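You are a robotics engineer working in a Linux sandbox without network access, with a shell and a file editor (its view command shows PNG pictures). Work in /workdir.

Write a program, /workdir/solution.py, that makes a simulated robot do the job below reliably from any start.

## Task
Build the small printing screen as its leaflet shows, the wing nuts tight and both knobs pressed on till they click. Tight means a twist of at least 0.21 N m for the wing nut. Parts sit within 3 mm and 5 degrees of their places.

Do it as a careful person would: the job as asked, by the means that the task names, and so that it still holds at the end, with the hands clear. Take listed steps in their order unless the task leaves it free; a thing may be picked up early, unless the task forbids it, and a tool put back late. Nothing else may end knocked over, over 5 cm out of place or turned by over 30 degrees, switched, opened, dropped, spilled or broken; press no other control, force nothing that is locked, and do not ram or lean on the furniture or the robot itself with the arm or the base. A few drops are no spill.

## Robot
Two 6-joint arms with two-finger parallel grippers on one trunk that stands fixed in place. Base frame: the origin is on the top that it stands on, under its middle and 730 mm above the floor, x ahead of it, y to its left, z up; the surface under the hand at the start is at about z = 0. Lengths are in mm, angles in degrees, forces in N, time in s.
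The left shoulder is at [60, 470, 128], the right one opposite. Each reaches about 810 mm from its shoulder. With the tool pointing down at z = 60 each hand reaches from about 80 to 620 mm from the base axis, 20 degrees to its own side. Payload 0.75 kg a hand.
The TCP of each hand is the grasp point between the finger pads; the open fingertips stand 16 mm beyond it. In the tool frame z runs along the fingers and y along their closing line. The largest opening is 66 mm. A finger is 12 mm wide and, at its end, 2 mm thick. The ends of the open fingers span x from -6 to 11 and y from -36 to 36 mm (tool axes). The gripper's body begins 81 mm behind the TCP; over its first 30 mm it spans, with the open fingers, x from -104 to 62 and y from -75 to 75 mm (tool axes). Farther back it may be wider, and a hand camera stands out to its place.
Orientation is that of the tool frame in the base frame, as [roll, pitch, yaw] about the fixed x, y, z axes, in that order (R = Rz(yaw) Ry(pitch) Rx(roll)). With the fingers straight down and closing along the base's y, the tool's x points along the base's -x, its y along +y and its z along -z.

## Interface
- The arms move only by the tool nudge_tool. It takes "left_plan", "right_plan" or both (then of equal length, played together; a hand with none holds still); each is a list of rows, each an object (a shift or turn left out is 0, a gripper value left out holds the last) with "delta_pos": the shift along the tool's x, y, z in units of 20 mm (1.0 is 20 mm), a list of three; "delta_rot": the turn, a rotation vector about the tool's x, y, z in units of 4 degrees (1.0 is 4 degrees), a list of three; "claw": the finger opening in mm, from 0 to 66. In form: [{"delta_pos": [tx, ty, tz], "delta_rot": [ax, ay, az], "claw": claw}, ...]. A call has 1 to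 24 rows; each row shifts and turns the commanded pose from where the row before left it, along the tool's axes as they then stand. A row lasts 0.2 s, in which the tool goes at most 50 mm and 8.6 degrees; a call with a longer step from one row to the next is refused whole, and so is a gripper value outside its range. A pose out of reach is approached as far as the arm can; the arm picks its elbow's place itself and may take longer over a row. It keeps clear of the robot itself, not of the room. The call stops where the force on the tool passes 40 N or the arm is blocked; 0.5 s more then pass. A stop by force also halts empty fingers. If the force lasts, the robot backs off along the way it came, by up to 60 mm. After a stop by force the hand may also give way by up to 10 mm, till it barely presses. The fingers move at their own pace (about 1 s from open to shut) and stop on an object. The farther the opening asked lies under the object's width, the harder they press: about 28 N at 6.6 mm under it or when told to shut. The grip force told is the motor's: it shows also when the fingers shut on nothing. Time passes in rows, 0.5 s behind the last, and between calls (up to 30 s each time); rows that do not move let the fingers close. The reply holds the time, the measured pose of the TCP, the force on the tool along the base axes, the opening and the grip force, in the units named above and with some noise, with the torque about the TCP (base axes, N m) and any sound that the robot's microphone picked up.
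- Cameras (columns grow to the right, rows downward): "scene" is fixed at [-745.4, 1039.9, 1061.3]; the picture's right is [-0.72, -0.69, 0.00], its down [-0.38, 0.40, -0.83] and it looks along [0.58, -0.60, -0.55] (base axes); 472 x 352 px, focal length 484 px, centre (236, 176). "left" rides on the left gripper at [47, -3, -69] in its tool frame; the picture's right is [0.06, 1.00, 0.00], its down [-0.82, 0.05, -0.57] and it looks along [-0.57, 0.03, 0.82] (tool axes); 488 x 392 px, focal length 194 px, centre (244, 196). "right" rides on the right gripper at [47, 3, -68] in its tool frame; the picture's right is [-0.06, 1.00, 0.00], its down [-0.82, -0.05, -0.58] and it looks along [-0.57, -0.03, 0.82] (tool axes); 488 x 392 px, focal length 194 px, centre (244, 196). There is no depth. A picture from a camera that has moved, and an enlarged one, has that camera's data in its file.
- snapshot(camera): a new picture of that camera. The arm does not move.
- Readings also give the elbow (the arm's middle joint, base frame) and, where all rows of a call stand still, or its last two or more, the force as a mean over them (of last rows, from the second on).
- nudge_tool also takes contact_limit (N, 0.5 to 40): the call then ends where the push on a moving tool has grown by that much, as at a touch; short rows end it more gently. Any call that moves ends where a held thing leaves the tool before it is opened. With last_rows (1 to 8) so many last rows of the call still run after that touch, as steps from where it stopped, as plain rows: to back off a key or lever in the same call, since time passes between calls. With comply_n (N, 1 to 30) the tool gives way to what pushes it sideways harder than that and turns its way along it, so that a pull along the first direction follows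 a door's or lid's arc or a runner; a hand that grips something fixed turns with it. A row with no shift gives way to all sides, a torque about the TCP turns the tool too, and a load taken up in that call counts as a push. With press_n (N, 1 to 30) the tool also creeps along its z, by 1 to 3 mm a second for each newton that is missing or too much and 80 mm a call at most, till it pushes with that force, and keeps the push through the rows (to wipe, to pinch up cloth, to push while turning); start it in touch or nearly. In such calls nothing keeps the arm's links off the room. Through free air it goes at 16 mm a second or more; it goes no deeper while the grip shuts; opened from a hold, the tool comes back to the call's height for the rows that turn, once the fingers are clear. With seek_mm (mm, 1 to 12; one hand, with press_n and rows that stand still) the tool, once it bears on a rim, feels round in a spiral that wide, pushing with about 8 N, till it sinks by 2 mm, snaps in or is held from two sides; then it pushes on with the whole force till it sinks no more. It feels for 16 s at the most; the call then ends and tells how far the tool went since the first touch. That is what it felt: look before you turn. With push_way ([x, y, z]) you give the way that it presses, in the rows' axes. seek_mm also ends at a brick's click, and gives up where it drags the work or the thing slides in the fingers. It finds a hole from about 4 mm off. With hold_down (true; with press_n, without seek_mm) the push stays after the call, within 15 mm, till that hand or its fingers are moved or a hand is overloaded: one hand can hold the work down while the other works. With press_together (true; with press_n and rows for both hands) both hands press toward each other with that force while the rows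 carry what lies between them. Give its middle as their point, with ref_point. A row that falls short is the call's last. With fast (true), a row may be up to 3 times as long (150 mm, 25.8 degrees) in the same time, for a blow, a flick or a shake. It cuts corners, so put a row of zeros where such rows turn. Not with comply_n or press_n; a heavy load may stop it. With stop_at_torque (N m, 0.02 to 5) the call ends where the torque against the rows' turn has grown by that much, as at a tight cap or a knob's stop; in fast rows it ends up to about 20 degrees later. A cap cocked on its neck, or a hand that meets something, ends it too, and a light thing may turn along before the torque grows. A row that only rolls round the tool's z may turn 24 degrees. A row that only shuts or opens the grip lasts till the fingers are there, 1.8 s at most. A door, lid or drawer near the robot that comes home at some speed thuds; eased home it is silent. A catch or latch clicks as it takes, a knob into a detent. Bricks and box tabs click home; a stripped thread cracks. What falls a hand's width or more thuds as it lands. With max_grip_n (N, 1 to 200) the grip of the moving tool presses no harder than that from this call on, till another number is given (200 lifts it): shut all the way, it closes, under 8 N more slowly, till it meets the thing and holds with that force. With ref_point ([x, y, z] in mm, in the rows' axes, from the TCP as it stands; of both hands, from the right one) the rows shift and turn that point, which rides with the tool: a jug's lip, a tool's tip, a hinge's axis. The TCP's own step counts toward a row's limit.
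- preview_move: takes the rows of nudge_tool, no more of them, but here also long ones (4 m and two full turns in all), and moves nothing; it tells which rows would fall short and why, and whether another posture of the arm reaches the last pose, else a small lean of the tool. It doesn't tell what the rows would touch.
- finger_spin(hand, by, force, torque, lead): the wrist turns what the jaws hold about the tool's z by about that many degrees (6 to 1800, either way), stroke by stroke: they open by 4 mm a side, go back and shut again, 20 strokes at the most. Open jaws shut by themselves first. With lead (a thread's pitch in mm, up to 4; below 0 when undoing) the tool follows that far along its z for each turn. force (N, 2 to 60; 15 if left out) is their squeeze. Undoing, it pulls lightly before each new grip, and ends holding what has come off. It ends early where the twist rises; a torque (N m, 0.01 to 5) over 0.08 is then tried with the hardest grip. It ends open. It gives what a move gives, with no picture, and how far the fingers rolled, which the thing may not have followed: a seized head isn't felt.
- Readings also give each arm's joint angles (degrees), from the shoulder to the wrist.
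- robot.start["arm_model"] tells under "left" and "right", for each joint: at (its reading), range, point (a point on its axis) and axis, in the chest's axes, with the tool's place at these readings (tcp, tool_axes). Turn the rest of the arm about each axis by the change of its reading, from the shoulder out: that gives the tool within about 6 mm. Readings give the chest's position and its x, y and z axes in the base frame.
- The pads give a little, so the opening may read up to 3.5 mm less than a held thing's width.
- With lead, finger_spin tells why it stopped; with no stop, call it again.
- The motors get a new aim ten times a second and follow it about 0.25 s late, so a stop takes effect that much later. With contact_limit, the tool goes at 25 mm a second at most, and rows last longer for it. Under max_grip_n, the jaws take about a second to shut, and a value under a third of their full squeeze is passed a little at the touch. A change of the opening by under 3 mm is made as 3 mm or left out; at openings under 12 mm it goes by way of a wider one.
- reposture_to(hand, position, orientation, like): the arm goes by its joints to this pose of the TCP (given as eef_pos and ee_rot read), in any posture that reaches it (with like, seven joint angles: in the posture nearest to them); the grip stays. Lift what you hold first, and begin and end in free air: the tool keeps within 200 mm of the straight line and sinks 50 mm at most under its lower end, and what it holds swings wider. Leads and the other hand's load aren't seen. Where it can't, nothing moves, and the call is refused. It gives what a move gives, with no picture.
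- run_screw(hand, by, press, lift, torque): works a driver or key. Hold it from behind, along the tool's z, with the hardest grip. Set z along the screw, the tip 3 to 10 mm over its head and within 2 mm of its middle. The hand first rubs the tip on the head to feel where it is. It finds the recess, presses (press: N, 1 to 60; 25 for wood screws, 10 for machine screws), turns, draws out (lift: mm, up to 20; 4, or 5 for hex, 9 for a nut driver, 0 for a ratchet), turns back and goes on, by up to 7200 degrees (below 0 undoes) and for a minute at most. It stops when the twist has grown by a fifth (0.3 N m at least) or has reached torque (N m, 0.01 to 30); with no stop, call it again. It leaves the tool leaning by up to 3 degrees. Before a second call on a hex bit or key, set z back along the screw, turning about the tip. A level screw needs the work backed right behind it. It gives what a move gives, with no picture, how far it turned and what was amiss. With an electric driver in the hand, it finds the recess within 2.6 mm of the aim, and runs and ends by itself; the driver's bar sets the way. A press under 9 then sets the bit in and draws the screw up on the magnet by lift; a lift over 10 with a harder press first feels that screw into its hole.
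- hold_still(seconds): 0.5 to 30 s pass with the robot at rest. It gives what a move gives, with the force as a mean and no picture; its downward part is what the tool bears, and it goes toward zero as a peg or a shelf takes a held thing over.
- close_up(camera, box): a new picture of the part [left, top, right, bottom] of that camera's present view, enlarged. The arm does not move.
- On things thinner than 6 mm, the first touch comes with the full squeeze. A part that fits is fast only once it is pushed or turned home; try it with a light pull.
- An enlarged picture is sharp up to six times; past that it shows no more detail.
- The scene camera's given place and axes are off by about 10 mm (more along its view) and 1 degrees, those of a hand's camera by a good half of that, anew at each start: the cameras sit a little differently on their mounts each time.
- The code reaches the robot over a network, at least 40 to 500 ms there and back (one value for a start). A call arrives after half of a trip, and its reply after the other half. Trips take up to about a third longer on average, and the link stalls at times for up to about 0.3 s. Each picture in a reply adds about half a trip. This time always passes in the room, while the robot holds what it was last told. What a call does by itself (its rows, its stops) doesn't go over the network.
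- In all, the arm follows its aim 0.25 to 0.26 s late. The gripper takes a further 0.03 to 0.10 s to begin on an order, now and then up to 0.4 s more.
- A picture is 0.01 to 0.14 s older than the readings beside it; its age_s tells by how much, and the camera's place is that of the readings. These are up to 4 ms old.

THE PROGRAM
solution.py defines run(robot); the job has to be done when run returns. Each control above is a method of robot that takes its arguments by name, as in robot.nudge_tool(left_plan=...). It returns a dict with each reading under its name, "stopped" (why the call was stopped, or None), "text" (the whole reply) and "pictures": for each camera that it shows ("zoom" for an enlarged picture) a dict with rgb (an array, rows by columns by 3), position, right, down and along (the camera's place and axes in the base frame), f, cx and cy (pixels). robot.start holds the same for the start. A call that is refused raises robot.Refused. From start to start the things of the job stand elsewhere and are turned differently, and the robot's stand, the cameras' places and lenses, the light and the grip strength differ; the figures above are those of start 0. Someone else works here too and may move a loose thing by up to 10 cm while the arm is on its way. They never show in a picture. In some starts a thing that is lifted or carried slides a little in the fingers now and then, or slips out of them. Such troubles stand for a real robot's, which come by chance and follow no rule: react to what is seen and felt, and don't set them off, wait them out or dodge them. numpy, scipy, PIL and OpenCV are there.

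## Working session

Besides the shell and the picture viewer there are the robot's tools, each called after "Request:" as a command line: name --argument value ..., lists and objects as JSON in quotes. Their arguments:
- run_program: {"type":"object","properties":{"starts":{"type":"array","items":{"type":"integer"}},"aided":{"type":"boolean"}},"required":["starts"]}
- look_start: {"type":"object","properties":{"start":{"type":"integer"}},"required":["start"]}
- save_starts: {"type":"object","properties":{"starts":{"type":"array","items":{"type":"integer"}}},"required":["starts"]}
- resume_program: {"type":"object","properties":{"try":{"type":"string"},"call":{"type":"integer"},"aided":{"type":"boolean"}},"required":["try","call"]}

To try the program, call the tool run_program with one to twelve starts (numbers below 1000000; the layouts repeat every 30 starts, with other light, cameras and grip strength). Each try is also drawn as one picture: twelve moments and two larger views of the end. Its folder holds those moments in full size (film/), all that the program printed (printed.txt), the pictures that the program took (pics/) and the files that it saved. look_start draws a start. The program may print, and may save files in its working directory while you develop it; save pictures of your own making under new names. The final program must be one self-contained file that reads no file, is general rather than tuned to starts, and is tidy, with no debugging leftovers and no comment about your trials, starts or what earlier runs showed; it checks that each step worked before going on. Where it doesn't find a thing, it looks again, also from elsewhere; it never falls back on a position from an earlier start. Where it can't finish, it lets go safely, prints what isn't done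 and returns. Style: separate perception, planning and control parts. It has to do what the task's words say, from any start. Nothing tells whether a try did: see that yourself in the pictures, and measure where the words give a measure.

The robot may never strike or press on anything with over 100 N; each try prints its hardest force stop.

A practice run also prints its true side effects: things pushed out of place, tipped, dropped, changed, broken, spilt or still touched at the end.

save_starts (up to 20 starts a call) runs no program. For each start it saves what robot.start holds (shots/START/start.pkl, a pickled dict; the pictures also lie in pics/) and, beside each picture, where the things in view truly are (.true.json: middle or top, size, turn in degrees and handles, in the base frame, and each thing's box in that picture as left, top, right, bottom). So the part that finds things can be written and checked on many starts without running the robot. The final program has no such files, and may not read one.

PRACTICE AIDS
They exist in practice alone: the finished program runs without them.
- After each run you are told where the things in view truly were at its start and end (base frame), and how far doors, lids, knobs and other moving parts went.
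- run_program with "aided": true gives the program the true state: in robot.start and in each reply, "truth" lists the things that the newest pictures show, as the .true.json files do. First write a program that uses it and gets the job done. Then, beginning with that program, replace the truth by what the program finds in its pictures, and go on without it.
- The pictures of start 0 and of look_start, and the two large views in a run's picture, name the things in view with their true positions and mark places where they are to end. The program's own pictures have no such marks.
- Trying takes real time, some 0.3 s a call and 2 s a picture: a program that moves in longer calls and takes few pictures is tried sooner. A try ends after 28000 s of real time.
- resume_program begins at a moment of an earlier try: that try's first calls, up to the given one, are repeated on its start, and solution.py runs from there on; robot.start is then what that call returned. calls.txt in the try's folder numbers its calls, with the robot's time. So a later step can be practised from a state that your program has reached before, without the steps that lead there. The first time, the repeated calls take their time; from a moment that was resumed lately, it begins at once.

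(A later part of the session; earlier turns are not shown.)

```bash
cd /workdir && awk '$1>=420 && $1<=560 || /^#/' runs/070_start48/replies.txt | awk '/^[0-9]/{n=$1} n>=420 && n<=560' | grep -v "^# \(hold\|pins\|panel\|settled\|check\|fits\|on pins\|sits\|offset\|gripped\|at grip\)" | awk '/^#/{print; next} {match($0,/p=\[[^]]*\]/); p=substr($0,RSTART,RLENGTH); split(p,a,/[\[,\]]/); if (a[3]+0>330) print}' | cut -c1-175 | head -70; cat dev/rp.py | head -40
```

```text
426 nudge l t=559.3 n=7  p=[315.8, 366.4, 99.5] F=[0.0, 0.3, 2.6] M=[0.05, 0.15, -0.04] gap=66.0 0.1 
427 repos l t=560.3 n=0 {'position': [316.2930529776024, 365.162900489064, 99.31393250086046], 'orientation': [-177.92168583944343, 0.9127322603186254, 158.03393358029658]} p=
# inspect left washer [306.  374.   18.2] washer [-0.6 -2.9 -1.8] 0.7
430 nudge l t=563.5 n=5  p=[375.5, 407.6, 99.1] F=[-4.9, -0.4, 0.0] M=[0.0, 0.11, 0.02] gap=66.0 0.1 
431 repos l t=564.4 n=0 {'position': [380.8640795216586, 408.4675043097501, 103.9622213081897], 'orientation': [-177.90824319311415, 1.1522545709618779, 169.47849488166136]} p
# inspect left washer [366.  414.   18.2] washer [-2.2 -4.2 -2. ] 0.66
434 nudge l t=567.9 n=6  p=[283.6, 417.3, 98.4] F=[5.6, -1.3, -0.8] M=[0.0, -0.13, -0.02] gap=66.0 0.1 
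435 repos l t=568.8 n=0 {'position': [283.64896889287, 415.846886854873, 102.27507371041017], 'orientation': [-177.81628784012278, 1.465659776281895, 167.12078091392107]} p=[2
# inspect left washer [272.  424.   18.2] washer [ 0.3 -2.4 -1.6] 0.65
438 nudge l t=572.1 n=5  p=[344.5, 460.6, 98.9] F=[-3.6, -0.6, -0.6] M=[-0.02, 0.06, 0.03] gap=66.0 0.1 
439 repos l t=573.1 n=0 {'position': [349.0087531144628, 460.91008300316923, 103.50676459692639], 'orientation': [-178.04300493301872, 1.506585396719685, 178.5713320876328]} p
# inspect left washer [332.  464.   18.2] washer [-1.3 -3.8 -2.1] 0.66
# transfer left washer [363.8 409.8  16.3] tilt 0.66 -> 1 [356.2  87.4  23.1] 0.44 cost 10.82 leans 180.0 179.13
442 nudge l t=577.4 n=7  p=[366.2, 408.5, 79.8] F=[-2.7, 0.8, 0.5] M=[0.09, 0.15, -0.06] gap=34.0 0.1 
443 repos l t=578.3 n=0 {'position': [370.9992311972492, 406.3808875416775, 84.19141708339234], 'orientation': [-177.43749663319215, -0.4062897989903302, -146.54492739010536]}
444 nudge l t=579.7 n=3  p=[365.8, 408.4, 77.2] F=[-0.1, -0.7, 2.6] M=[-0.02, 0.14, 0.0] gap=34.0 0.0 
446 nudge l t=581.9 n=5  p=[364.9, 409.0, 40.2] F=[0.6, -0.7, 2.8] M=[-0.01, 0.12, 0.02] gap=34.0 0.0 
447 nudge l t=583.2 n=3  p=[367.2, 409.0, 35.4] F=[-1.1, 0.3, 1.9] M=[0.01, 0.14, 0.05] gap=34.0 0.0 
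448 nudge l t=584.4 n=2  p=[366.0, 409.1, 30.7] F=[-3.6, 0.4, 0.3] M=[-0.05, -0.17, 0.02] gap=34.0 0.0 
449 nudge l t=585.7 n=2  p=[365.6, 409.2, 30.6] F=[-3.6, 0.4, 1.3] M=[0.03, 0.0, -0.04] gap=20.9 27.9 
451 nudge l t=588.1 n=7  p=[365.7, 409.1, 78.8] F=[1.2, -0.3, -4.9] M=[0.02, -0.13, -0.01] gap=20.9 27.5 
# transfer left washer [305.4 371.1  16.4] tilt 0.7 -> 2 [185.4  75.8  22.1] 0.2 cost 5.67 leans 180.0 179.45
483 nudge l t=634.3 n=14  p=[307.3, 369.3, 80.4] F=[4.9, -2.2, -0.5] M=[0.09, 0.1, -0.05] gap=33.8 0.0 
484 repos l t=635.3 n=0 {'position': [308.6235742569423, 369.0172698003039, 84.74579738818164], 'orientation': [-177.48832782577045, -0.8064972704183456, -146.36797813936712]}
485 nudge l t=636.6 n=3  p=[306.1, 369.9, 76.1] F=[1.1, 0.3, 3.0] M=[0.02, 0.17, 0.03] gap=33.8 0.1 
487 nudge l t=638.8 n=5  p=[307.7, 372.3, 39.6] F=[-0.9, -0.8, 2.4] M=[0.01, -0.06, -0.04] gap=33.8 0.0 
488 nudge l t=640.1 n=3  p=[308.4, 368.6, 36.6] F=[0.0, 0.2, 2.3] M=[0.1, 0.14, -0.01] gap=33.8 0.0 
489 nudge l t=641.9 n=5  p=[308.0, 368.5, 36.7] F=[1.0, -0.9, 2.7] M=[0.0, 0.16, 0.03] gap=33.8 0.1 
490 nudge l t=643.6 n=5  p=[308.0, 370.9, 36.0] F=[0.9, -0.2, 3.2] M=[0.03, 0.15, 0.01] gap=33.8 0.0 
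491 nudge l t=644.8 n=2  p=[306.5, 371.1, 31.9] F=[-2.8, 0.8, 0.5] M=[0.02, -0.2, -0.03] gap=33.8 0.0 
492 nudge l t=646.3 n=2  p=[306.8, 371.7, 31.8] F=[-2.1, 1.0, 0.3] M=[-0.07, -0.07, 0.05] gap=20.9 27.7 
494 nudge l t=648.7 n=7  p=[306.3, 370.6, 78.6] F=[1.1, 0.4, -4.4] M=[-0.02, -0.14, 0.0] gap=20.9 28.7 
# transfer left washer [330.7 460.2  16.1] tilt 0.66 -> 3 [ 200.7 -154.    22.2] 0.08 cost 41.89 leans 148.0 147.45
519 nudge l t=683.2 n=21  p=[340.1, 460.5, 78.6] F=[0.6, -0.5, 0.3] M=[0.1, -0.13, -0.06] gap=33.8 0.1 
520 repos l t=684.2 n=0 {'position': [339.0811617763455, 460.2883649491556, 81.50364108919351], 'orientation': [-176.43300309878174, -32.77623990882529, -147.65622857691193]} 
521 nudge l t=685.5 n=3  p=[339.7, 460.3, 76.1] F=[0.9, -0.1, 2.3] M=[-0.04, 0.15, -0.03] gap=33.8 0.1 
523 nudge l t=687.6 n=5  p=[339.6, 460.8, 39.7] F=[1.9, -0.9, 2.3] M=[-0.06, 0.11, -0.01] gap=33.8 0.0 
524 nudge l t=689.0 n=3  p=[340.8, 461.3, 35.0] F=[0.4, -0.7, 2.0] M=[-0.02, 0.12, -0.01] gap=33.8 0.1 
525 nudge l t=690.1 n=2  p=[339.2, 460.9, 30.5] F=[-2.1, -0.5, 1.5] M=[0.04, -0.08, -0.01] gap=33.8 0.1 
526 nudge l t=691.5 n=2  p=[339.2, 460.9, 30.4] F=[0.4, 0.3, 3.3] M=[-0.01, 0.03, -0.05] gap=20.9 28.0 
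528 nudge l t=693.9 n=7  p=[338.6, 460.6, 78.2] F=[0.4, 0.0, -3.8] M=[-0.02, -0.16, 0.07] gap=20.9 28.5 
# transfer left washer [272.3 421.6  16.6] tilt 0.65 -> None [290. -10.   2.] 0.0 cost 28.92 leans 180.0 179.35
549 nudge l t=723.3 n=24  p=[297.0, 393.7, 90.5] F=[4.1, -0.9, 0.0] M=[-0.08, -0.03, 0.01] gap=33.8 0.0 
551 nudge l t=724.9 n=3  p=[275.6, 418.7, 82.2] F=[4.6, -1.2, -0.8] M=[-0.05, 0.04, 0.04] gap=33.8 0.1 
552 repos l t=725.9 n=0 {'position': [276.187006872918, 421.10204782592564, 84.39440556840049], 'orientation': [-178.23618776420705, -0.4457779104896448, -146.33248561503618]}
553 nudge l t=727.2 n=3  p=[274.9, 418.5, 77.2] F=[0.0, 0.1, 2.9] M=[0.11, 0.16, -0.04] gap=33.8 0.0 
555 nudge l t=729.4 n=5  p=[273.5, 419.9, 39.8] F=[0.7, -0.4, 3.4] M=[-0.02, 0.15, 0.05] gap=33.8 0.1 
556 nudge l t=730.8 n=3  p=[276.6, 420.1, 36.9] F=[0.4, 0.0, 3.1] M=[-0.02, 0.13, 0.08] gap=33.8 0.1 
557 nudge l t=731.9 n=2  p=[274.5, 420.6, 31.5] F=[-3.0, 1.6, 1.7] M=[-0.01, 0.08, 0.01] gap=33.8 0.1 
558 nudge l t=733.3 n=2  p=[274.5, 420.6, 31.5] F=[0.1, -0.5, 0.7] M=[0.08, 0.13, -0.04] gap=20.9 27.2 
560 nudge l t=735.7 n=7  p=[272.9, 418.9, 78.5] F=[-0.1, -0.4, -4.0] M=[0.03, -0.16, -0.01] gap=20.9 27.9 
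# put 1 [ 0.5 -1.6 -0.5 -0.  -0.   0.2] tilt 0.03
# inspect left washer [289.2  -7.5   3.2] washer [-0.  -0.5 -0.9] 0.52
# transfer right washer [289.1  -8.    2.3] tilt 0.52 -> 0 [ 369.8 -141.7   22.7] 0.25 cost 0.41 leans 180.0 179.72
# inspect right wing nut [ 448. -390.    9.] wing nut [-1.3  1.4 -0.9] 89.85
# inspect right wing nut [ 330. -342.    9.] wing nut [-1.1  2.3 -1.4] 89.7
# inspect right wing nut [ 568. -224.    9.] wing nut [ 1.5 -0.5 -0.6] 90.07
# inspect right wing nut [ 196. -476.    9.] wing nut [-5.6 -0.5 -0.4] 90.5
# transfer right wing nut [ 446.7 -388.6    8.1] tilt 89.85 -> None [ 374.5 -287.4    4. ] 35.67 cost 29.54 leans 168.0 137.82
# put 1 [ 0.4  0.7 -0.5 -0.2 -0.1 -0.2] tilt 35.64
# inspect right wing nut [ 369.1 -291.1    9. ] wing nut [6.7 4.2 0.8] 0.03
# transfer right wing nut [ 328.9 -339.7    7.6] tilt 89.7 -> None [ 331.9 -308.9    1.7] 14.35 cost 27.52 leans 140.0 144.65
# put 1 [ 1.5 -0.1 -0.4  0.3 -0.2 -0.1] tilt 14.04
# inspect right wing nut [ 328.3 -310.     9. ] wing nut [1.7 0.9 1. ] 0.12
# transfer right wing nut [ 569.5 -224.5    8.4] tilt 90.07 -> None [ 415.1 -233.     4.5] 41.0 cost 95.26 leans 180.0 130.93
# put 1 [ 0.3 -0.5 -0.3 -0.2 -0.3  0.3] tilt 40.65
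# inspect right wing nut [ 409.6 -229.3    9. ] wing nut [-13.2   3.5  -2.9] 119.57
# transfer right wing nut [ 396.4 -225.9    6.1] tilt 119.57 -> None [ 417.8 -245.5    7. ] 90.0 cost 1.43 leans 180.0 150.41
# put 1 [ 0.7 -0.4 -1.7 -0.3  0.1 -0.2] tilt 90.27
# inspect right wing nut [ 409.2 -249.7    7. ] wing nut [-4.2 -2.5 -1. ] 119.23
from dv import *
import sol, functools, os
exec(open('/workdir/dev/wrap.py').read().split('def checkpoint')[0]+'''
def restored(data): return _build(_pk.loads(_zl.decompress(data)))''',sol.__dict__)
def folder(run): return sorted(glob.glob(f'/workdir/runs/{run}*'))[0]
@functools.lru_cache(None)
def calls(run):
    L=pickle.load(open(folder(run)+'/calls.pkl','rb')); out={}; n=None
    refused=[int(l.split()[0]) for l in open(folder(run)+'/replies.txt') if 'REFUSED' in l[:40]]
    first=[l.split() for l in open(folder(run)+'/replies.txt') if l[0].isdigit()][0]
    n=int(first[0])-1-[k for k,c in enumerate(L) if c[0] not in('snapshot','close_up','preview_move')][0]
    for c in L:
        n+=1
        while n in refused: n+=1
        out[n]=c
    return out
def job_at(run,n):
    cks=sorted(glob.glob(folder(run)+'/ck_*.bin')); ok=[c for c in cks if int(c.split('ck_')[1][:4])<=n]
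    return sol.restored(open((ok or cks[:1])[-1],'rb').read())
def pic(run,n,job=None):
    job=job or job_at(run,n); C=calls(run); name,kw,_=C[n]; side=kw['camera']; arm=job.hands[side].arm
    k=max(m for m in C if m<n and side+'_finger_gap' in C[m][2]); arm.take(C[k][2])
    fs=sorted((f for f in glob.glob(folder(run)+'/pics/*.png') if not os.path.basename(f).startswith('000_')),key=lambda f:int(os.path.basename(f).split('_')[0]))
    ns=[m for m in C if C[m][0] in('snapshot','close_up')]; f=fs[ns.index(n)-len(ns)]
    return arm.picture_of(load(f))
def kept(run,n,name): return pickle.load(open(folder(run)+f'/k_{n:04d}_{name}.pkl','rb'))
def kept_list(run,name): return sorted(int(f.split('/k_')[1][:4]) for f in glob.glob(folder(run)+f'/k_*_{name}.pkl'))
```

```bash
cd /workdir && grep -c "leant on" runs/0[4-7]*/replies.txt | grep -v ":0"; grep -h -o "the [a-z]* [a-z ]* leant on [a-z ]*, up to [0-9]* N" runs/0[4-7]*/replies.txt | sort | uniq -c; python3 dev/build.py lib; cd dev; cat > t40.py <<'E'
from rp import *
from sol import *
C=calls('070_start48'); job=job_at('070_start48',1601); arm=job.hands['right'].arm
np.set_printoptions(precision=1,suppress=True,linewidth=200)
for n in range(1598,1612):
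    name,kw,r=C[n]
    if 'right_elbow' in r and name!='preview_move':
        arm.take(r); q=arm.q+arm.calibration.joint_error(arm.q)
        sb=SHOULDER['right']+rot_z(q[0])@rot_y(q[1])@(-25,0,320)
        print(n,name,r['right_elbow'],q,chain('right',q)[1][2],sb,job.room.wall,round(job.room.clearance('right',q,fingertips(66)),1))
# nearest approach of the elbow in all runs
out=[]
for f in sorted(glob.glob('/workdir/runs/0[67]*/calls.pkl')):
    run=f.split('/')[-2]
    try: w=[float(l.split('wall')[1].split()[0]) for l in open(f.replace('calls.pkl','replies.txt')) if l.startswith('# survey')]
    except Exception: continue
    if not w or w[0]<-600: continue
    L=pickle.load(open(f,'rb')); e=[(r['right_elbow'][1],k) for k,(n,kw,r) in enumerate(L) if 'right_elbow' in r]
    m=min(e); out.append((m[0],run,w[0],L[m[1]][2]['right_joint angles'][:2],L[m[1]][2]['right_elbow']))
for o in sorted(out)[:10]: print(o)
E
python3 t40.py
```

```text
runs/041_start1/replies.txt:2
runs/064_start26/replies.txt:4
runs/070_start48/replies.txt:7
      1 the right upper arm leant on something, up to 11 N
      1 the right upper arm leant on something, up to 15 N
      1 the right upper arm leant on something, up to 16 N
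      1 the right upper arm leant on something, up to 18 N
      1 the right upper arm leant on something, up to 19 N
      1 the right upper arm leant on something, up to 20 N
      3 the right upper arm leant on something, up to 24 N
      1 the right upper arm leant on something, up to 39 N
      1 the right upper arm leant on something, up to 42 N
      1 the right upper arm leant on something, up to 5 N
      1 the right upper arm leant on something, up to 53 N
1598 reposture_to [76.8, -443.9, 432.1] [ 59.5  -5.8 126.   -0.2  59.5   0. ] [  74.7 -444.9  432.5] [  31.1 -519.2  443.9] -580.0 45.8
1601 nudge_tool [-34.0, -515.0, 416.1] [ 27.8 -31.4 150.3  22.9  68.9 -84.9] [ -33.3 -519.2  415.1] [-106.4 -557.8  388.1] -580.0 7.2
1602 nudge_tool [-34.0, -515.0, 416.1] [ 28.  -31.4 150.2  22.9  68.9 -84.7] [ -33.1 -519.6  415.1] [-106.  -558.4  388.1] -580.0 6.6
1603 reposture_to [-33.9, -515.0, 415.0] [ 27.9 -31.5 149.1  22.3  72.  -83.1] [ -33.8 -519.7  414.8] [-106.8 -558.3  387.6] -580.0 6.7
1605 nudge_tool [-36.2, -516.2, 415.0] [ 27.7 -31.8 144.3  21.   79.5 -79.2] [ -35.4 -520.   414.3] [-108.3 -558.2  386.7] -580.0 6.8
1606 nudge_tool [-36.2, -516.2, 415.0] [ 27.6 -31.8 144.4  21.2  79.3 -79.3] [ -35.4 -519.9  414.3] [-108.4 -558.1  386.7] -580.0 6.9
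1607 reposture_to [-36.9, -515.8, 414.0] [ 27.5 -32.  143.   21.   82.3 -77.8] [ -36.3 -520.1  413.9] [-109.3 -558.1  386.1] -580.0 6.9
1608 nudge_tool [-36.9, -515.8, 414.0] [ 27.4 -32.1 140.   20.8  86.4 -75.9] [ -36.8 -520.3  413.7] [-109.8 -558.2  385.7] -580.0 6.8
1610 nudge_tool [77.1, -465.8, 433.0] [13.7 -8.2 98.6  0.3 89.2 -0.3] [  75.6 -466.2  433.4] [  -8.4 -486.7  441.1] -580.0 78.3
1611 reposture_to [78.0, -465.9, 433.0] [13.7 -8.2 98.5  0.3 89.2 -0.3] [  75.6 -466.2  433.4] [  -8.5 -486.7  441.1] -580.0 78.3
(-518.0, '064_start26', -580.0, [42.8, -24.5], [8.8, -518.0, 426.0])
(-516.2, '070_start48', -578.0, [25.4, -31.6], [-36.2, -516.2, 415.0])
(-508.0, '069_start43', -578.0, [34.7, -23.8], [4.8, -508.0, 426.8])
(-507.1, '070_start51', -582.0, [20.6, -31.2], [-37.9, -507.1, 416.1])
(-504.0, '068_start61', -588.0, [48.4, -19.8], [30.0, -504.0, 430.1])
(-503.9, '064_start21', -584.0, [20.6, -29.5], [-30.0, -503.9, 417.8])
(-499.9, '067_start31', -588.0, [48.0, -18.9], [33.1, -499.9, 430.9])
(-498.0, '067_start37', -580.0, [42.1, -19.2], [28.9, -498.0, 431.0])
(-497.0, '067_start33', -580.0, [27.0, -22.5], [7.1, -497.0, 428.1])
(-496.2, '069_start32', -586.0, [25.9, -22.5], [6.1, -496.2, 428.0])
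```

```bash
cd /workdir/dev && cat sv.py | head -30; ls ../runs/070_start48/pics | head -60 | tr '\n' ' '; ls ../shots | tr '\n' ' '; python3 - <<'E'
import json,glob
for f in sorted(glob.glob('/workdir/shots/*/pics/*.true.json'))[:90]:
    for t in json.load(open(f)) if isinstance(json.load(open(f)),list) else json.load(open(f)).get('things',[]):
        if t.get('name') in('can','glue can nozzle','tray') and '/0/' in f: print(f[-30:],t)
E
```

```text
from rp import *
import subprocess
S=sol
def surveys(run):
    return [int(l.split()[0]) for l in subprocess.run(['/workdir/dev/n.sh',run,'0','99999','40'],capture_output=True,text=True).stdout.split('\n') if ' survey ' in l]
def survey_pics(run,n):
    """pictures of the survey that ended at call n; job state before it"""
    C=calls(run); cks=sorted(int(c.split('ck_')[1][:4]) for c in glob.glob(folder(run)+'/ck_*.bin'))
    job=job_at(run,n+1 if n<cks[0] else n-1)
    ns=[m for m in C if C[m][0]=='snapshot' and n-110<m<=n+1]
    out=[]
    for side in ('right','left'):
        mine=[]
        while ns and C[ns[-1]][1]['camera']==side and len(mine)<15:
            P=pic(run,ns.pop(),job)
            if abs(P.tool[2,3]-220)>12: break
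            mine.append(P)
        out+=mine
    return job,out
def show(table,scene=None,marks=()):
    g=table.light; im=np.dstack([g+table.blue-.13,g,g+table.red-.13]); im=np.clip(np.exp(im)*130,0,255).astype(np.uint8); im[~table.seen]=0
    im=cv2.resize(im,None,fx=2,fy=2,interpolation=cv2.INTER_LINEAR)
    px=lambda p:(int(p[1]+900),int(p[0]+40))
    if scene:
        for part in scene.parts:
            foot,hx,hy,_=part.blocks()[0]; c=S.apply(foot,S.flat(S.rectangle(hx,hy),0))
            cv2.polylines(im,[np.array([px(p) for p in c])],True,(0,0,255) if part.seat is None else (255,0,255),1)
    for p in marks: cv2.circle(im,px(p),14,(0,255,255),1)
    return im[::-1,::-1][60:760,150:1620].copy()
if __name__=='__main__':
000_left.json 000_left.png 000_right.json 000_right.png 000_scene.json 000_scene.png 009_zoom.json 009_zoom.png 014_left.json 014_left.png 018_left.json 018_left.png 021_left.json 021_left.png 025_left.json 025_left.png 028_left.json 028_left.png 032_left.json 032_left.png 039_left.json 039_left.png 042_left.json 042_left.png 046_left.json 046_left.png 051_zoom.json 051_zoom.png 056_right.json 056_right.png 059_right.json 059_right.png 063_right.json 063_right.png 067_right.json 067_right.png 070_right.json 070_right.png 074_right.json 074_right.png 081_right.json 081_right.png 085_right.json 085_right.png 088_right.json 088_right.png 095_left.json 095_left.png 098_left.json 098_left.png 1001_zoom.json 1001_zoom.png 1012_right.json 1012_right.png 1013_zoom.json 1013_zoom.png 1014_zoom.json 1014_zoom.png 1026_zoom.json 1026_zoom.png 0 1 10 11 12 13 14 15 16 17 18 19 2 20 21 22 23 24 25 26 27 28 29 3 4 5 6 7 8 9 hots/0/pics/000_left.true.json {'name': 'can', 'centre': [450.0, 568.0, 68.0], 'size': [51.0, 51.0, 135.0], 'yaw': -90.0, 'tilt': 0, 'foot_top_z':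 [0.0, 135.0], 'box': [457, 178, 488, 221]}
ots/0/pics/000_right.true.json {'name': 'can', 'centre': [450.0, 568.0, 68.0], 'size': [51.0, 51.0, 135.0], 'yaw': -90.0, 'tilt': 0, 'foot_top_z': [0.0, 135.0]}
ots/0/pics/000_scene.true.json {'name': 'can', 'centre': [450.0, 568.0, 68.0], 'size': [51.0, 51.0, 135.0], 'yaw': -90.0, 'tilt': 0, 'foot_top_z': [0.0, 135.0], 'box': [57, 208, 81, 250]}
```

```bash
cd /workdir/dev && cat > t41.py <<'E'
from rp import *
from sol import *
import sv
np.set_printoptions(precision=1,suppress=True,linewidth=200)
for run in ('064_start26','070_start48','069_start43','070_start51','068_start61'):
    C=calls(run); job=job_at(run,400); arm=job.hands['right'].arm; rows=[]
    for n,(name,kw,r) in C.items():
        if 'right_elbow' in r and name in('nudge_tool','reposture_to'):
            arm.take(r); q=arm.q+arm.calibration.joint_error(arm.q)
            F=pose(rot_z(q[0])@rot_y(q[1]),SHOULDER['right'])
            rows.append((apply(F,(-25,0,320))[1],n,q[:3],'leant' in r['text'],apply(F,(-25,-30,320))[1],r['right_eef_pos']))
    print(run,job.room.wall)
    for r in sorted(rows,key=lambda r:r[0])[:2]+[r for r in rows if r[3]][:2]: print('  ',round(r[0],1),*r[1:])
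ims=[]
for run in ('070_start48','069_start40','070_start52'):
    n=sv.surveys(run)[0]; job,P=sv.survey_pics(run,n)
    L=[p for p in P if p.side=='left']; can=np.array([450,468 if run[-2:]=='40' else 568,70.])
    L=[p for p in L if p.inside(p.project(can),-20)]
    print(run,len(L),[p.camera[:3,3].round() for p in L])
    row=[cv2.resize(p.rgb[...,::-1],None,fx=.8,fy=.8) for p in L[:4]]
    row+=[row[0]*0]*(4-len(row)); ims.append(np.hstack(row))
cv2.imwrite('/workdir/pics/m.png',np.vstack(ims))
E
python3 t41.py
```

```text
064_start26 -580.0
   -572.0 1160 [ 41.3 -24.3 134.8] True -594.5601118532734 [168.5, -354.6, 127.1]
   -571.9 1396 [ 41.4 -24.2 134.7] True -594.4020557674748 [168.6, -354.0, 127.4]
   -572.0 1160 [ 41.3 -24.3 134.8] True -594.5601118532734 [168.5, -354.6, 127.1]
   -486.5 1162 [14.5 -7.4 97.8] True -515.5714580005242 [365.2, -397.5, 230.9]
070_start48 -578.0
   -558.4 1602 [ 28.  -31.4 150.2] False -584.8665536484586 [142.6, -334.1, 91.1]
   -558.3 1603 [ 27.9 -31.5 149.1] True -584.8081090794878 [138.9, -336.6, 97.6]
   -557.8 1601 [ 27.8 -31.4 150.3] True -584.2979527777172 [142.7, -334.6, 90.9]
   -558.3 1603 [ 27.9 -31.5 149.1] True -584.8081090794878 [138.9, -336.6, 97.6]
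069_start43 -578.0
   -558.2 1782 [ 53.9 -15.4 137. ] False -575.8221526239779 [162.8, -346.7, 88.0]
   -556.2 783 [ 34.4 -24.  142.9] False -580.9923365446916 [226.0, -359.7, 79.5]
070_start51 -582.0
   -533.6 1631 [ 20.1 -30.8 145.6] False -561.7380439076892 [220.3, -410.6, 89.7]
   -533.5 1623 [ 20.5 -30.  147.8] False -561.6252989754623 [220.1, -410.6, 77.3]
068_start61 -588.0
   -569.0 291 [ 49.3 -19.5 136.7] False -588.5760592508836 [198.7, -291.6, 95.4]
   -560.7 282 [ 50.  -17.2 138.3] False -580.0228627594831 [197.5, -287.3, 79.2]
070_start48 2 [array([395., 421., 291.]), array([315., 434., 300.])]
069_start40 3 [array([263., 312., 298.]), array([394., 418., 287.]), array([312., 431., 297.])]
070_start52 2 [array([402., 423., 283.]), array([319., 436., 291.])]
```

View /workdir/pics/m.png

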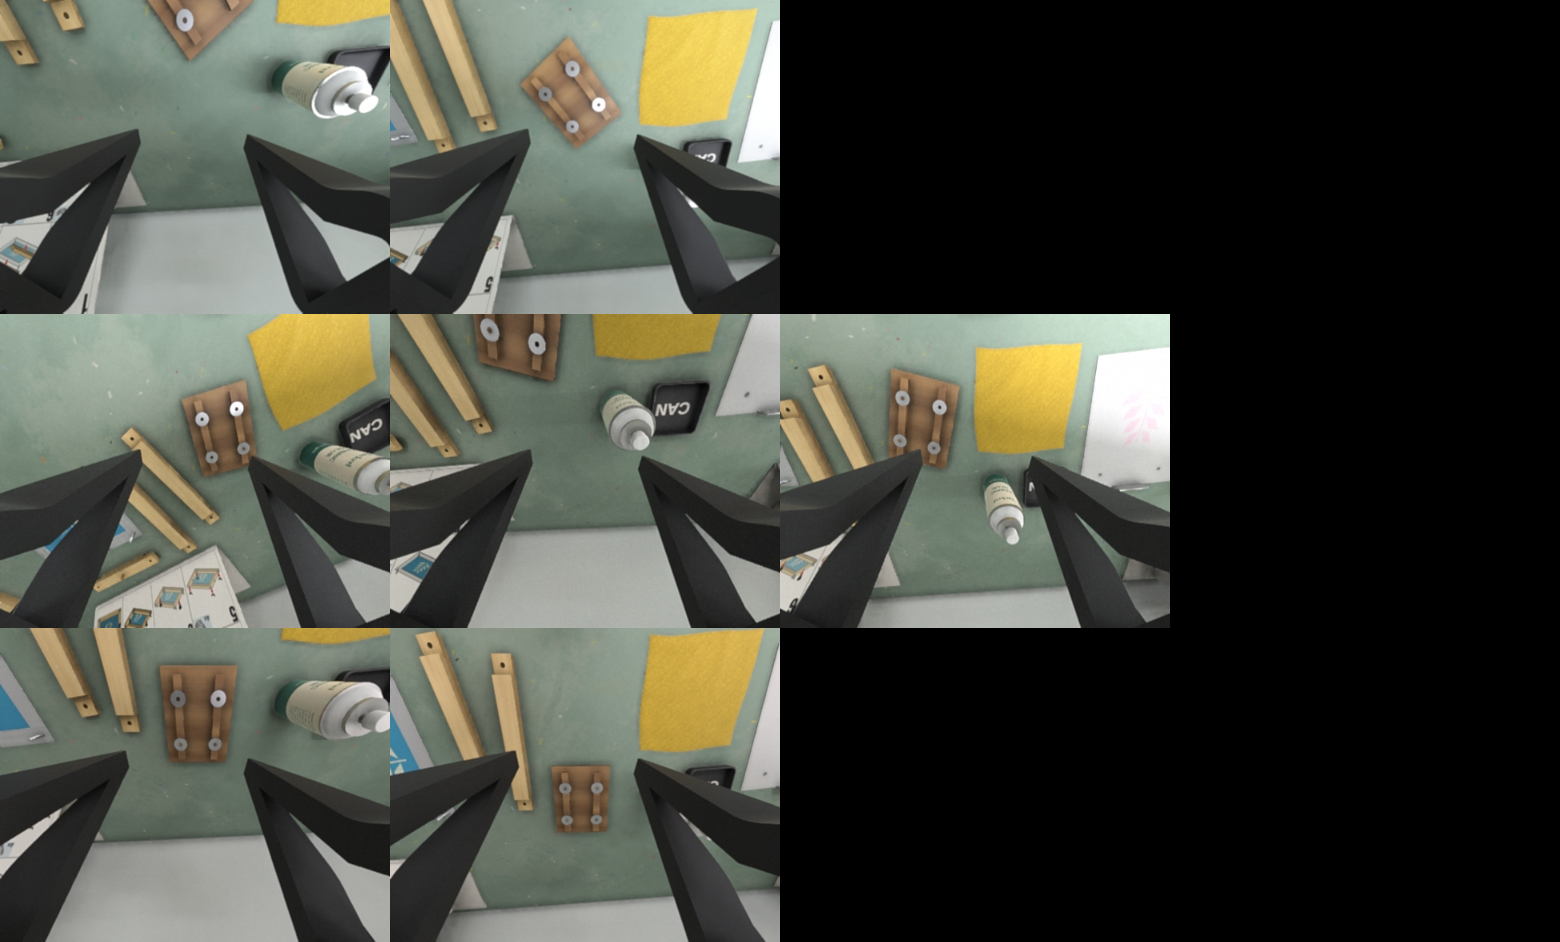

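```bash
cd /workdir/dev && cat > t42.py <<'E'
from rp import *
from sol import *
import sv,json
np.set_printoptions(precision=1,suppress=True,linewidth=200)
cans={}
for k in range(30):
    for f in glob.glob(f'/workdir/shots/{k}/pics/000_*.true.json'):
        d=json.load(open(f)); d=d if isinstance(d,list) else d['things']
        for t in d:
            if t['name'] in('can','glue can nozzle'): cans[k]=t['centre'][1]
print(cans); pickle.dump(cans,open('cans.pkl','wb'))
ims=[]
runs=sorted(f.split('/')[-2] for f in glob.glob('/workdir/runs/0[67]*/calls.pkl') if f.split('/')[-2][:3] in('068','069','070'))
for run in runs:
    k=int(run.split('start')[1])%30; can=np.array([450,cans.get(k,568)])
    C=calls(run); job=job_at(run,200); arm=job.hands['left'].arm; best=(1e9,)
    for n,(name,kw,r) in C.items():
        if name in('nudge_tool','reposture_to') and r['left_eef_pos'][1]>300:
            arm.take(r); c,rad=hand_balls(round(arm.gap/2)); X=apply(arm.tool,c)
            g=np.hypot(np.linalg.norm(X[:,:2]-can,axis=1)-26,np.maximum(X[:,2]-150,0))-rad
            best=min(best,(round(g.min()),n,int(g.argmin())//2))
    cl=job.room.clutter; cover=cl[np.linalg.norm(GRID-can,axis=2)<26].mean()
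    print(run[4:],best,round(cover,2),end=' | ')
    im=np.dstack([cl*120]*3).astype(np.uint8); cv2.circle(im,(int((can[1]+900)/2),int((can[0]+40)/2)),13,(0,0,255),1)
    ims.append(np.pad(im[100:380,600:830][::-1,::-1],((1,1),(1,1),(0,0)),constant_values=255)[::1,::1])
while len(ims)%8: ims.append(ims[0]*0)
cv2.imwrite('/workdir/pics/m.png',cv2.resize(np.vstack([np.hstack(ims[i:i+8]) for i in range(0,len(ims),8)]),None,fx=.7,fy=.7,interpolation=cv2.INTER_AREA))
E
python3 t42.py
```

```text
{0: 568.0, 4: 568.0, 25: 368.0}
start61 (-2, 551, 2) 0.98 | start63 (0, 464, 1) 1.0 | start65 (77, 535, 3) 1.0 | start68 (97, 80, 0) 1.0 | start72 (95, 403, 3) 1.0 | start77 (80, 1247, 0) 1.0 | start87 (31, 834, 2) 0.99 | start89 (21, 687, 2) 0.95 | start32 (19, 427, 2) 0.97 | start34 (25, 474, 2) 1.0 | start36 (11, 544, 1) 1.0 | start39 (91, 463, 2) 0.91 | start40 (80, 1249, 0) 1.0 | start43 (62, 578, 2) 1.0 | start44 (28, 411, 2) 1.0 | start77 (81, 1291, 0) 1.0 | start41 (26, 491, 2) 1.0 | start45 (17, 463, 2) 1.0 | start46 (63, 505, 2) 0.87 | start48 (-45, 521, 3) 1.0 | start49 (52, 382, 1) 1.0 | start50 (-7, 443, 2) 1.0 | start51 (18, 224, 3) 1.0 | start52 (-2, 901, 2) 1.0 | 
```

View /workdir/pics/m.png

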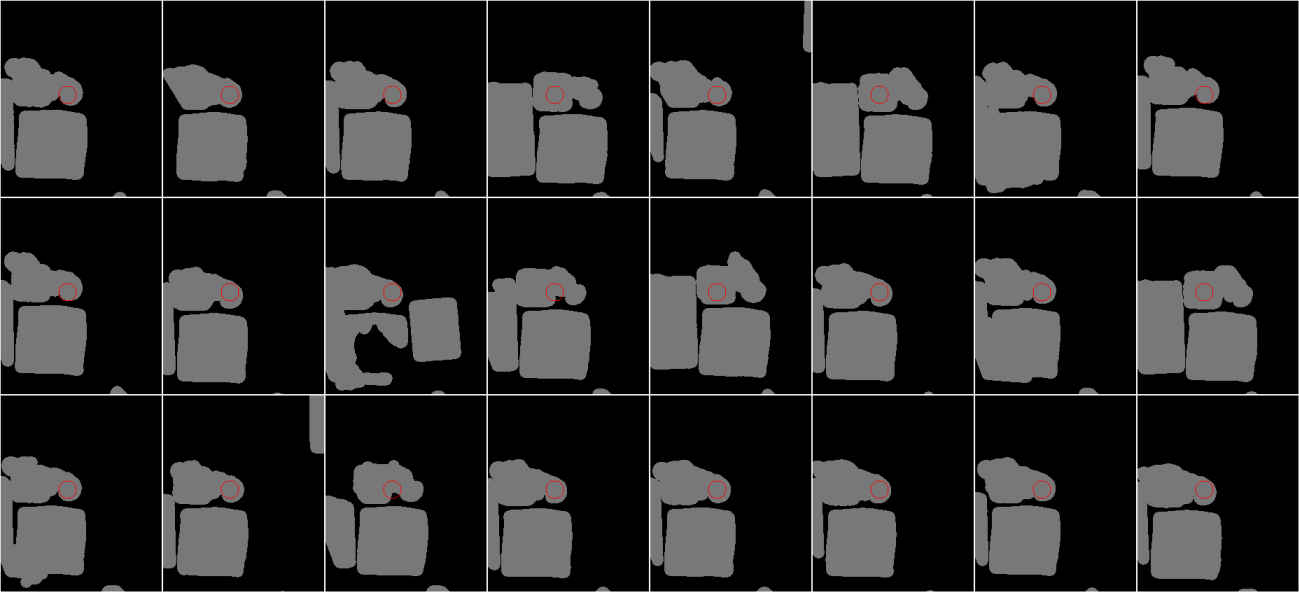

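```bash
cd /workdir/dev && ./n.sh 069_start36 0 560 420 | grep -E "survey|spots|inspect|SETBACK"; cat > t43.py <<'E'
from rp import *
from sol import *
import sv
np.set_printoptions(precision=2,suppress=True,linewidth=200)
cans=pickle.load(open('cans.pkl','rb')); out={}
runs=sorted(f.split('/')[-2] for f in glob.glob('/workdir/runs/0[67]*/calls.pkl') if f.split('/')[-2][:3] in('067','068','069','070'))
for run in runs:
    try:
        n=sv.surveys(run)[0]; job,P=sv.survey_pics(run,n); sc=job.scene
    except Exception as e: print(run,e); continue
    T=TableMap(P,np.zeros(GRID.shape[:2],bool),cells_under(sc.panel,58,66))
    out[run]=({k:(v.astype(np.float16) if v.dtype!=bool else v) for k,v in T.__dict__.items()},sc.panel,sc.rest)
    cl=cells_under(shift(298,600),40,15); rest=cells_under(sc.rest,60,45)
    f=lambda m:np.array([np.median(a[m]) for a in (T.red,T.blue,T.light)])
    print(run[4:],'cloth',f(cl),'rest',f(rest),sc.rest[:2,3].round())
pickle.dump(out,open('/tmp/maps.pkl','wb'))
E
python3 t43.py
```

```text
146 spots 0.64[502 82] 0.60[306 -218] 0.55[324 -160] 0.55[366 -378] 0.52[568 -442] 0.50[476 -102] 0.30[200 542] 0.12[568 -512]
146 survey [323.5 28.6] -89.54 wall -574.0 long bar[378 198 10] short bar[501 -289 16] long bar[301 297 9] short bar[213 -294 16] knob[502 82 15] knob[306 -218 15] wing nut[324 -160 9] wing nut[366 -378 9] wing nut[568 -442 9] wing nut[476 -102 9] wing nut[200 542 9]
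414 inspect left knob [502 82 15] knob [-2.5 1.2 -1.9] 0.34
422 inspect right knob [306 -218 15] knob [0.5 -0.5 -1.4] 0.06
426 inspect right wing nut [324 -160 9] wing nut [-0.8 -2 -1.6] 89.76
430 inspect right wing nut [366 -378 9] wing nut [-1 1.1 -1.6] 90.06
434 inspect right wing nut [568 -442 9] wing nut [0.8 0.6 -2.5] 90.18
438 inspect right wing nut [476 -102 9] wing nut [1.1 2.9 -2.3] 89.9
445 inspect left wing nut [200 542 9] washer [11.6 2.3 2.6] 81.48
450 SETBACK a washer is not where it was
525 spots 0.65[504 78] 0.62[312 418] 0.61[382 424] 0.61[308 -220] 0.58[378 484] 0.57[304 476] 0.55[568 -442] 0.53[366 -378] 0.50[322 -162] 0.47[476 -102] 0.13[570 -510] 0.09[212 -88] 0.08[382 110]
525 survey [330.3 15.4] -90.2 wall -574.0 knob[499 83 13] washer[312 418 18] washer[382 424 18] knob[307 -218 14] washer[378 484 18] washer[304 476 18] wing nut[569 -441 7] wing nut[365 -377 7] wing nut[323 -162 7] wing nut[477 -99 7]
533 inspect left washer [211.5 543 12.7]
537 inspect left washer [312 418 18.2] washer [-1.6 -4.4 -0.6] 0.7
541 inspect left washer [382 424 18.2] washer [-1.9 -4.3 -0.9] 0.71
545 inspect left washer [378 484 18.2] washer [-3.3 -4.6 -0.7] 0.63
549 inspect left washer [304 476 18.2] washer [0.8 -2.7 -0.5] 0.83
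start30 cloth [ 0.23 -0.59  0.35] rest [ 0.3  -0.09 -0.06] [307. 418.]
start31 cloth [ 0.16 -0.54  0.29] rest [ 0.31 -0.15 -0.16] [445. 418.]
start33 cloth [ 0.25 -0.62  0.3 ] rest [ 0.3  -0.09 -0.11] [434. 431.]
start35 cloth [ 0.27 -0.67  0.29] rest [ 0.33 -0.12 -0.16] [268. 408.]
start37 cloth [ 0.09 -0.31  0.25] rest [ 0.32 -0.19 -0.26] [503. 378.]
start38 cloth [ 0.26 -0.52  0.25] rest [ 0.36 -0.22 -0.49] [464. 304.]
start47 cloth [ 0.07 -0.31  0.27] rest [ 0.31 -0.15 -0.24] [403. 300.]
start57 cloth [ 0.18 -0.48  0.24] rest [ 0.35 -0.22 -0.46] [439. 381.]
start61 cloth [ 0.26 -0.67  0.24] rest [ 0.35 -0.18 -0.32] [445. 417.]
start63 cloth [ 0.25 -0.66  0.26] rest [ 0.35 -0.2  -0.32] [434. 433.]
start65 cloth [ 0.16 -0.45  0.45] rest [ 0.31 -0.1  -0.06] [268. 406.]
start68 cloth [ 0.22 -0.47  0.22] rest [ 0.37 -0.23 -0.47] [464. 304.]
start72 cloth [ 0.23 -0.58  0.3 ] rest [ 0.31 -0.12 -0.17] [254. 388.]
start77 cloth [ 0.23 -0.4   0.24] rest [ 0.34 -0.16 -0.32] [404. 300.]
start87 cloth [ 0.09 -0.51  0.17] rest [ 0.32 -0.18 -0.28] [439. 382.]
start89 cloth [ 0.23 -0.56  0.33] rest [ 0.31 -0.1  -0.13] [348. 428.]
start32 cloth [ 0.23 -0.53  0.41] rest [ 0.36 -0.2  -0.41] [376. 407.]
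start34 cloth [ 0.28 -0.67  0.24] rest [ 0.34 -0.15 -0.38] [345. 424.]
start36 cloth [ 0.1  -0.21  0.58] rest [ 0.1  -0.18  0.59] [284. 613.]
start39 cloth [ 0.25 -0.66  0.35] rest [ 0.32 -0.11 -0.18] [322. 352.]
start40 cloth [ 0.24 -0.51  0.37] rest [ 0.34 -0.16 -0.39] [324. 337.]
start43 cloth [ 0.24 -0.62  0.37] rest [ 0.31 -0.1  -0.09] [244. 412.]
start44 cloth [ 0.19 -0.58  0.42] rest [ 0.36 -0.21 -0.4 ] [433. 392.]
start77 cloth [ 0.22 -0.37  0.24] rest [ 0.34 -0.17 -0.32] [404. 299.]
start41 cloth [ 0.1  -0.52  0.43] rest [ 0.35 -0.21 -0.38] [394. 394.]
start45 cloth [ 0.16 -0.46  0.27] rest [ 0.27 -0.07 -0.06] [324. 447.]
start46 cloth [ 0.28 -0.67  0.37] rest [ 0.34 -0.16 -0.33] [362. 374.]
start48 cloth [ 0.26 -0.63  0.36] rest [ 0.29 -0.07 -0.05] [317. 415.]
start49 cloth [ 0.28 -0.69  0.3 ] rest [ 0.35 -0.16 -0.3 ] [307. 421.]
start50 cloth [ 0.28 -0.65  0.2 ] rest [ 0.36 -0.21 -0.37] [375. 424.]
start51 cloth [ 0.29 -0.67  0.36] rest [ 0.34 -0.14 -0.21] [386. 406.]
start52 cloth [ 0.28 -0.66  0.24] rest [ 0.36 -0.21 -0.37] [464. 422.]
```

```bash
cd /workdir && cp -r src /tmp/src_bak13 && cat > /tmp/e4.py <<'E'
import sys; sys.path.insert(0,'/workdir/dev'); from ed import *
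sub('e_map','''        """The cells of the washers' rest: wood outside the known cells that is much wider than a bar."""''','''        """The cells of the washers' rest: the darkest wood outside the known cells that is much wider than a bar."""''')
sub('e_map','''        shares = [wood[labels == k].mean() for k in range(1, count)]
        if max(shares, default=0) < 0.5:
            return np.zeros_like(wood)
        return grown(labels == 1 + np.argmax(shares), 24) & wide
''','''        patches = [labels == k for k in range(1, count) if wood[labels == k].mean() > 0.5]
        darkest = min(patches, key=lambda patch: self.light[patch].mean(), default=np.zeros_like(wood))
        return grown(darkest, 24) & wide

    def cloth(self):
        """The cells of the yellow cloth, which lies flat."""
        return grown(opened((self.red - self.blue > 0.2) & (self.red + self.blue < 0.02), 70), 22)
''')
sub('e_stock','room.take_limits(fixed, table.seen)','room.take_limits(fixed, table.cloth(), table.seen)')
sub('f_paths','''    def take_limits(self, fixed, seen):''','''    def take_limits(self, fixed, cloth, seen):''')
sub('f_paths','self.clutter = np.zeros(GRID.shape[:2], bool)','self.clutter = distances(np.zeros(GRID.shape[:2], bool))')
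sub('f_paths','self.clutter = grown(fixed & (y > 300), 10)','self.clutter = distances(fixed & ~cloth & (y > 290) & (x[:, None] > 220))')
sub('f_paths','''        return p[0] > 40 and self.wall + 8 < p[1] < 560 and 112 < min(radius_of(side, p) for side in SHOULDER) < 720
''','''        within_reach = 112 < min(radius_of(side, p) for side in SHOULDER) < 720
        return within_reach and p[0] > 40 and self.wall + 8 < p[1] < 560 and self.clutter[cells_of(p)] > 35
''')
sub('f_paths','''    def over_clutter(self, X):
        return bool(self.clutter[cells_of(X[X[:, 2] < 165])].any())
''','''    def intrusion(self, tool, load):
        """How much too near the hand and its load come to other people's things, which may all be as tall as the can."""
        if self.clutter[cells_of(tool[:3, 3])] > 300:
            return 0.0
        centres, radii = hand_balls(round(load[0, 1]))
        X = apply(tool, np.vstack([centres, (0, 0, -140), (0, 0, -HAND), self.HAND, load]))
        gaps = np.hypot(self.clutter[cells_of(X)], np.maximum(X[:, 2] - CAN_HEIGHT, 0))
        return max(12 - (gaps - np.r_[radii, 50, 50, np.zeros(len(self.HAND) + len(load))]).min(), 0)
''')
sub('f_paths','''                   shoulder_back[1] - self.wall - 15, carried[:, 1].min() - self.wall,''','''                   shoulder_back[1] - self.wall - 15, points[2, 1] - self.wall - 69, carried[:, 1].min() - self.wall,''')
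sub('f_paths','''                ways.append((sum(self.over_clutter(apply(forward(side, q + offsets), load)) for q in path), path))
                if ways[-1][0] == 0:
                    break
''','''                intrusions = [self.intrusion(forward(side, q + offsets), load) for q in [q0] + path]
                ways.append((max(intrusions), path))
                if max(intrusions) < max(intrusions[0], intrusions[-1]) + 2:
                    break
''')
sub('f_paths','TIP = np.array([(0.0, 0.0, FINGERTIP)])\n','TIP = np.array([(0.0, 0.0, FINGERTIP)])\nCAN_HEIGHT = 158.0\n')
sub('g_grips','''    return max(7 - from_stop, 0) + 0.2 * max(60 - q[2], 0) + wrist
''','''    return max(7 - from_stop, 0) + 0.2 * max(60 - q[2], 0) + wrist + 3 * room.intrusion(tool, fingertips(opening))
''')
sub('g_grips','def crowding(room, tool, opening, blocks):','def crowding(tool, opening, blocks):')
sub('g_grips',' + 25 * room.over_clutter(hand)','')
sub('g_plan','crowding(self.room, tool, opening, blocks)','crowding(tool, opening, blocks)')
E
cat dev/ed.py; python3 /tmp/e4.py; python3 dev/build.py lib; grep -n "clutter\|take_limits\|crowding" dev/world.py; cd dev; cat > t44.py <<'E'
from rp import *
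from sol import *
M=pickle.load(open('/tmp/maps.pkl','rb')); ims=[]
for run,(d,panel,rest) in M.items():
    T=object.__new__(TableMap); T.__dict__.update({k:(v.astype(np.float32) if v.dtype!=bool else v) for k,v in d.items()})
    pm=cells_under(panel,136,106); board=T.board(grown(pm,8)); job=job_at(run,200)
    bars=[p for p in job_at(run,1).scene.parts if p.kind in BARS]
    bulky=opened(T.seen&~T.bare&~T.wood&~pm&~board,44); known=pm|grown(board,4)|cells_of_parts(bars,12)
    fixed=bulky|large_patches(grown(opened(T.seen&~T.bare&~known,8),3),2600)
    room=Room(); room.take_limits(fixed,T.cloth(),T.seen)
    g=T.light; im=np.clip(np.exp(np.dstack([g+T.blue-.13,g,g+T.red-.13]))*130,0,255).astype(np.uint8); im[~T.seen]=0
    for m,c in ((room.clutter==0,(0,0,255)),(board,(255,0,0))):
        cv2.drawContours(im,cv2.findContours(m.astype(np.uint8),cv2.RETR_LIST,cv2.CHAIN_APPROX_NONE)[0],-1,c,1)
    im=im[120:330,590:800][::-1,::-1].copy(); cv2.putText(im,run[-2:],(2,12),0,.45,(255,255,255)); ims.append(np.pad(im,((1,1),(1,1),(0,0))))
while len(ims)%8: ims.append(ims[0]*0)
cv2.imwrite('/workdir/pics/m.png',np.vstack([np.hstack(ims[i:i+8]) for i in range(0,len(ims),8)]))
E
python3 t44.py
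```

```text
import re,sys
def sub(path,old,new,count=1):
    p='/workdir/src/'+path; s=open(p).read()
    assert s.count(old)>=1,(path,old[:60]); assert count==0 or s.count(old)==count,(path,old[:60],s.count(old))
    open(p,'w').write(s.replace(old,new))
def method(path,name,new):
    """replace a def (with decorator) by new text ('' deletes)"""
    p='/workdir/src/'+path; s=open(p).read()
    m=list(re.finditer(r'^( *)(@\w+.*\n *)?def '+name+r'\(',s,re.M)); assert len(m)==1,(name,len(m)); m=m[0]
    ind=len(m.group(1)); e=re.compile(r'\n\n+(?= {0,%d}[^ \n])'%ind).search(s,m.end())
    end=e.start()+1 if e else len(s)
    if new: s=s[:m.start()]+new.strip('\n')+'\n'+s[end:]
    else: s=s[:m.start()]+s[e.end():] if e and (ind==0 or s[e.end()]==' ') else s[:m.start()].rstrip('\n')+'\n'+s[end:]
    open(p,'w').write(s)
22:    room.take_limits(fixed,np.ones_like(fixed))Traceback (most recent call last):
  File "/tmp/e4.py", line 2, in <module>
    sub('e_map','''        """The cells of the washers' rest: wood outside the known cells that is much wider than a bar."""''','''        """The cells of the washers' rest: the darkest wood outside the known cells that is much wider than a bar."""''')
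    ~~~^^^^^^^^^^^^^^^^^^^^^^^^^^^^^^^^^^^^^^^^^^^^^^^^^^^^^^^^^^^^^^^^^^^^^^^^^^^^^^^^^^^^^^^^^^^^^^^^^^^^^^^^^^^^^^^^^^^^^^^^^^^^^^^^^^^^^^^^^^^^^^^^^^^^^^^^^^^^^^^^^^^^^^^^^^^^^^^^^^^^^^^^^^^^^^^^^^^^^^^^^^^^^^^^^^^^^^^^^^^^^^^^^^^^^^^^^^^^^^^^^^^^^
  File "/workdir/dev/ed.py", line 3, in sub
    p='/workdir/src/'+path; s=open(p).read()
                              ~~~~^^^
FileNotFoundError: [Errno 2] No such file or directory: '/workdir/src/e_map'
Traceback (most recent call last):
  File "/workdir/dev/t44.py", line 10, in <module>
    room=Room(); room.take_limits(fixed,T.cloth(),T.seen)
                                        ^^^^^^^
AttributeError: 'TableMap' object has no attribute 'cloth'
```

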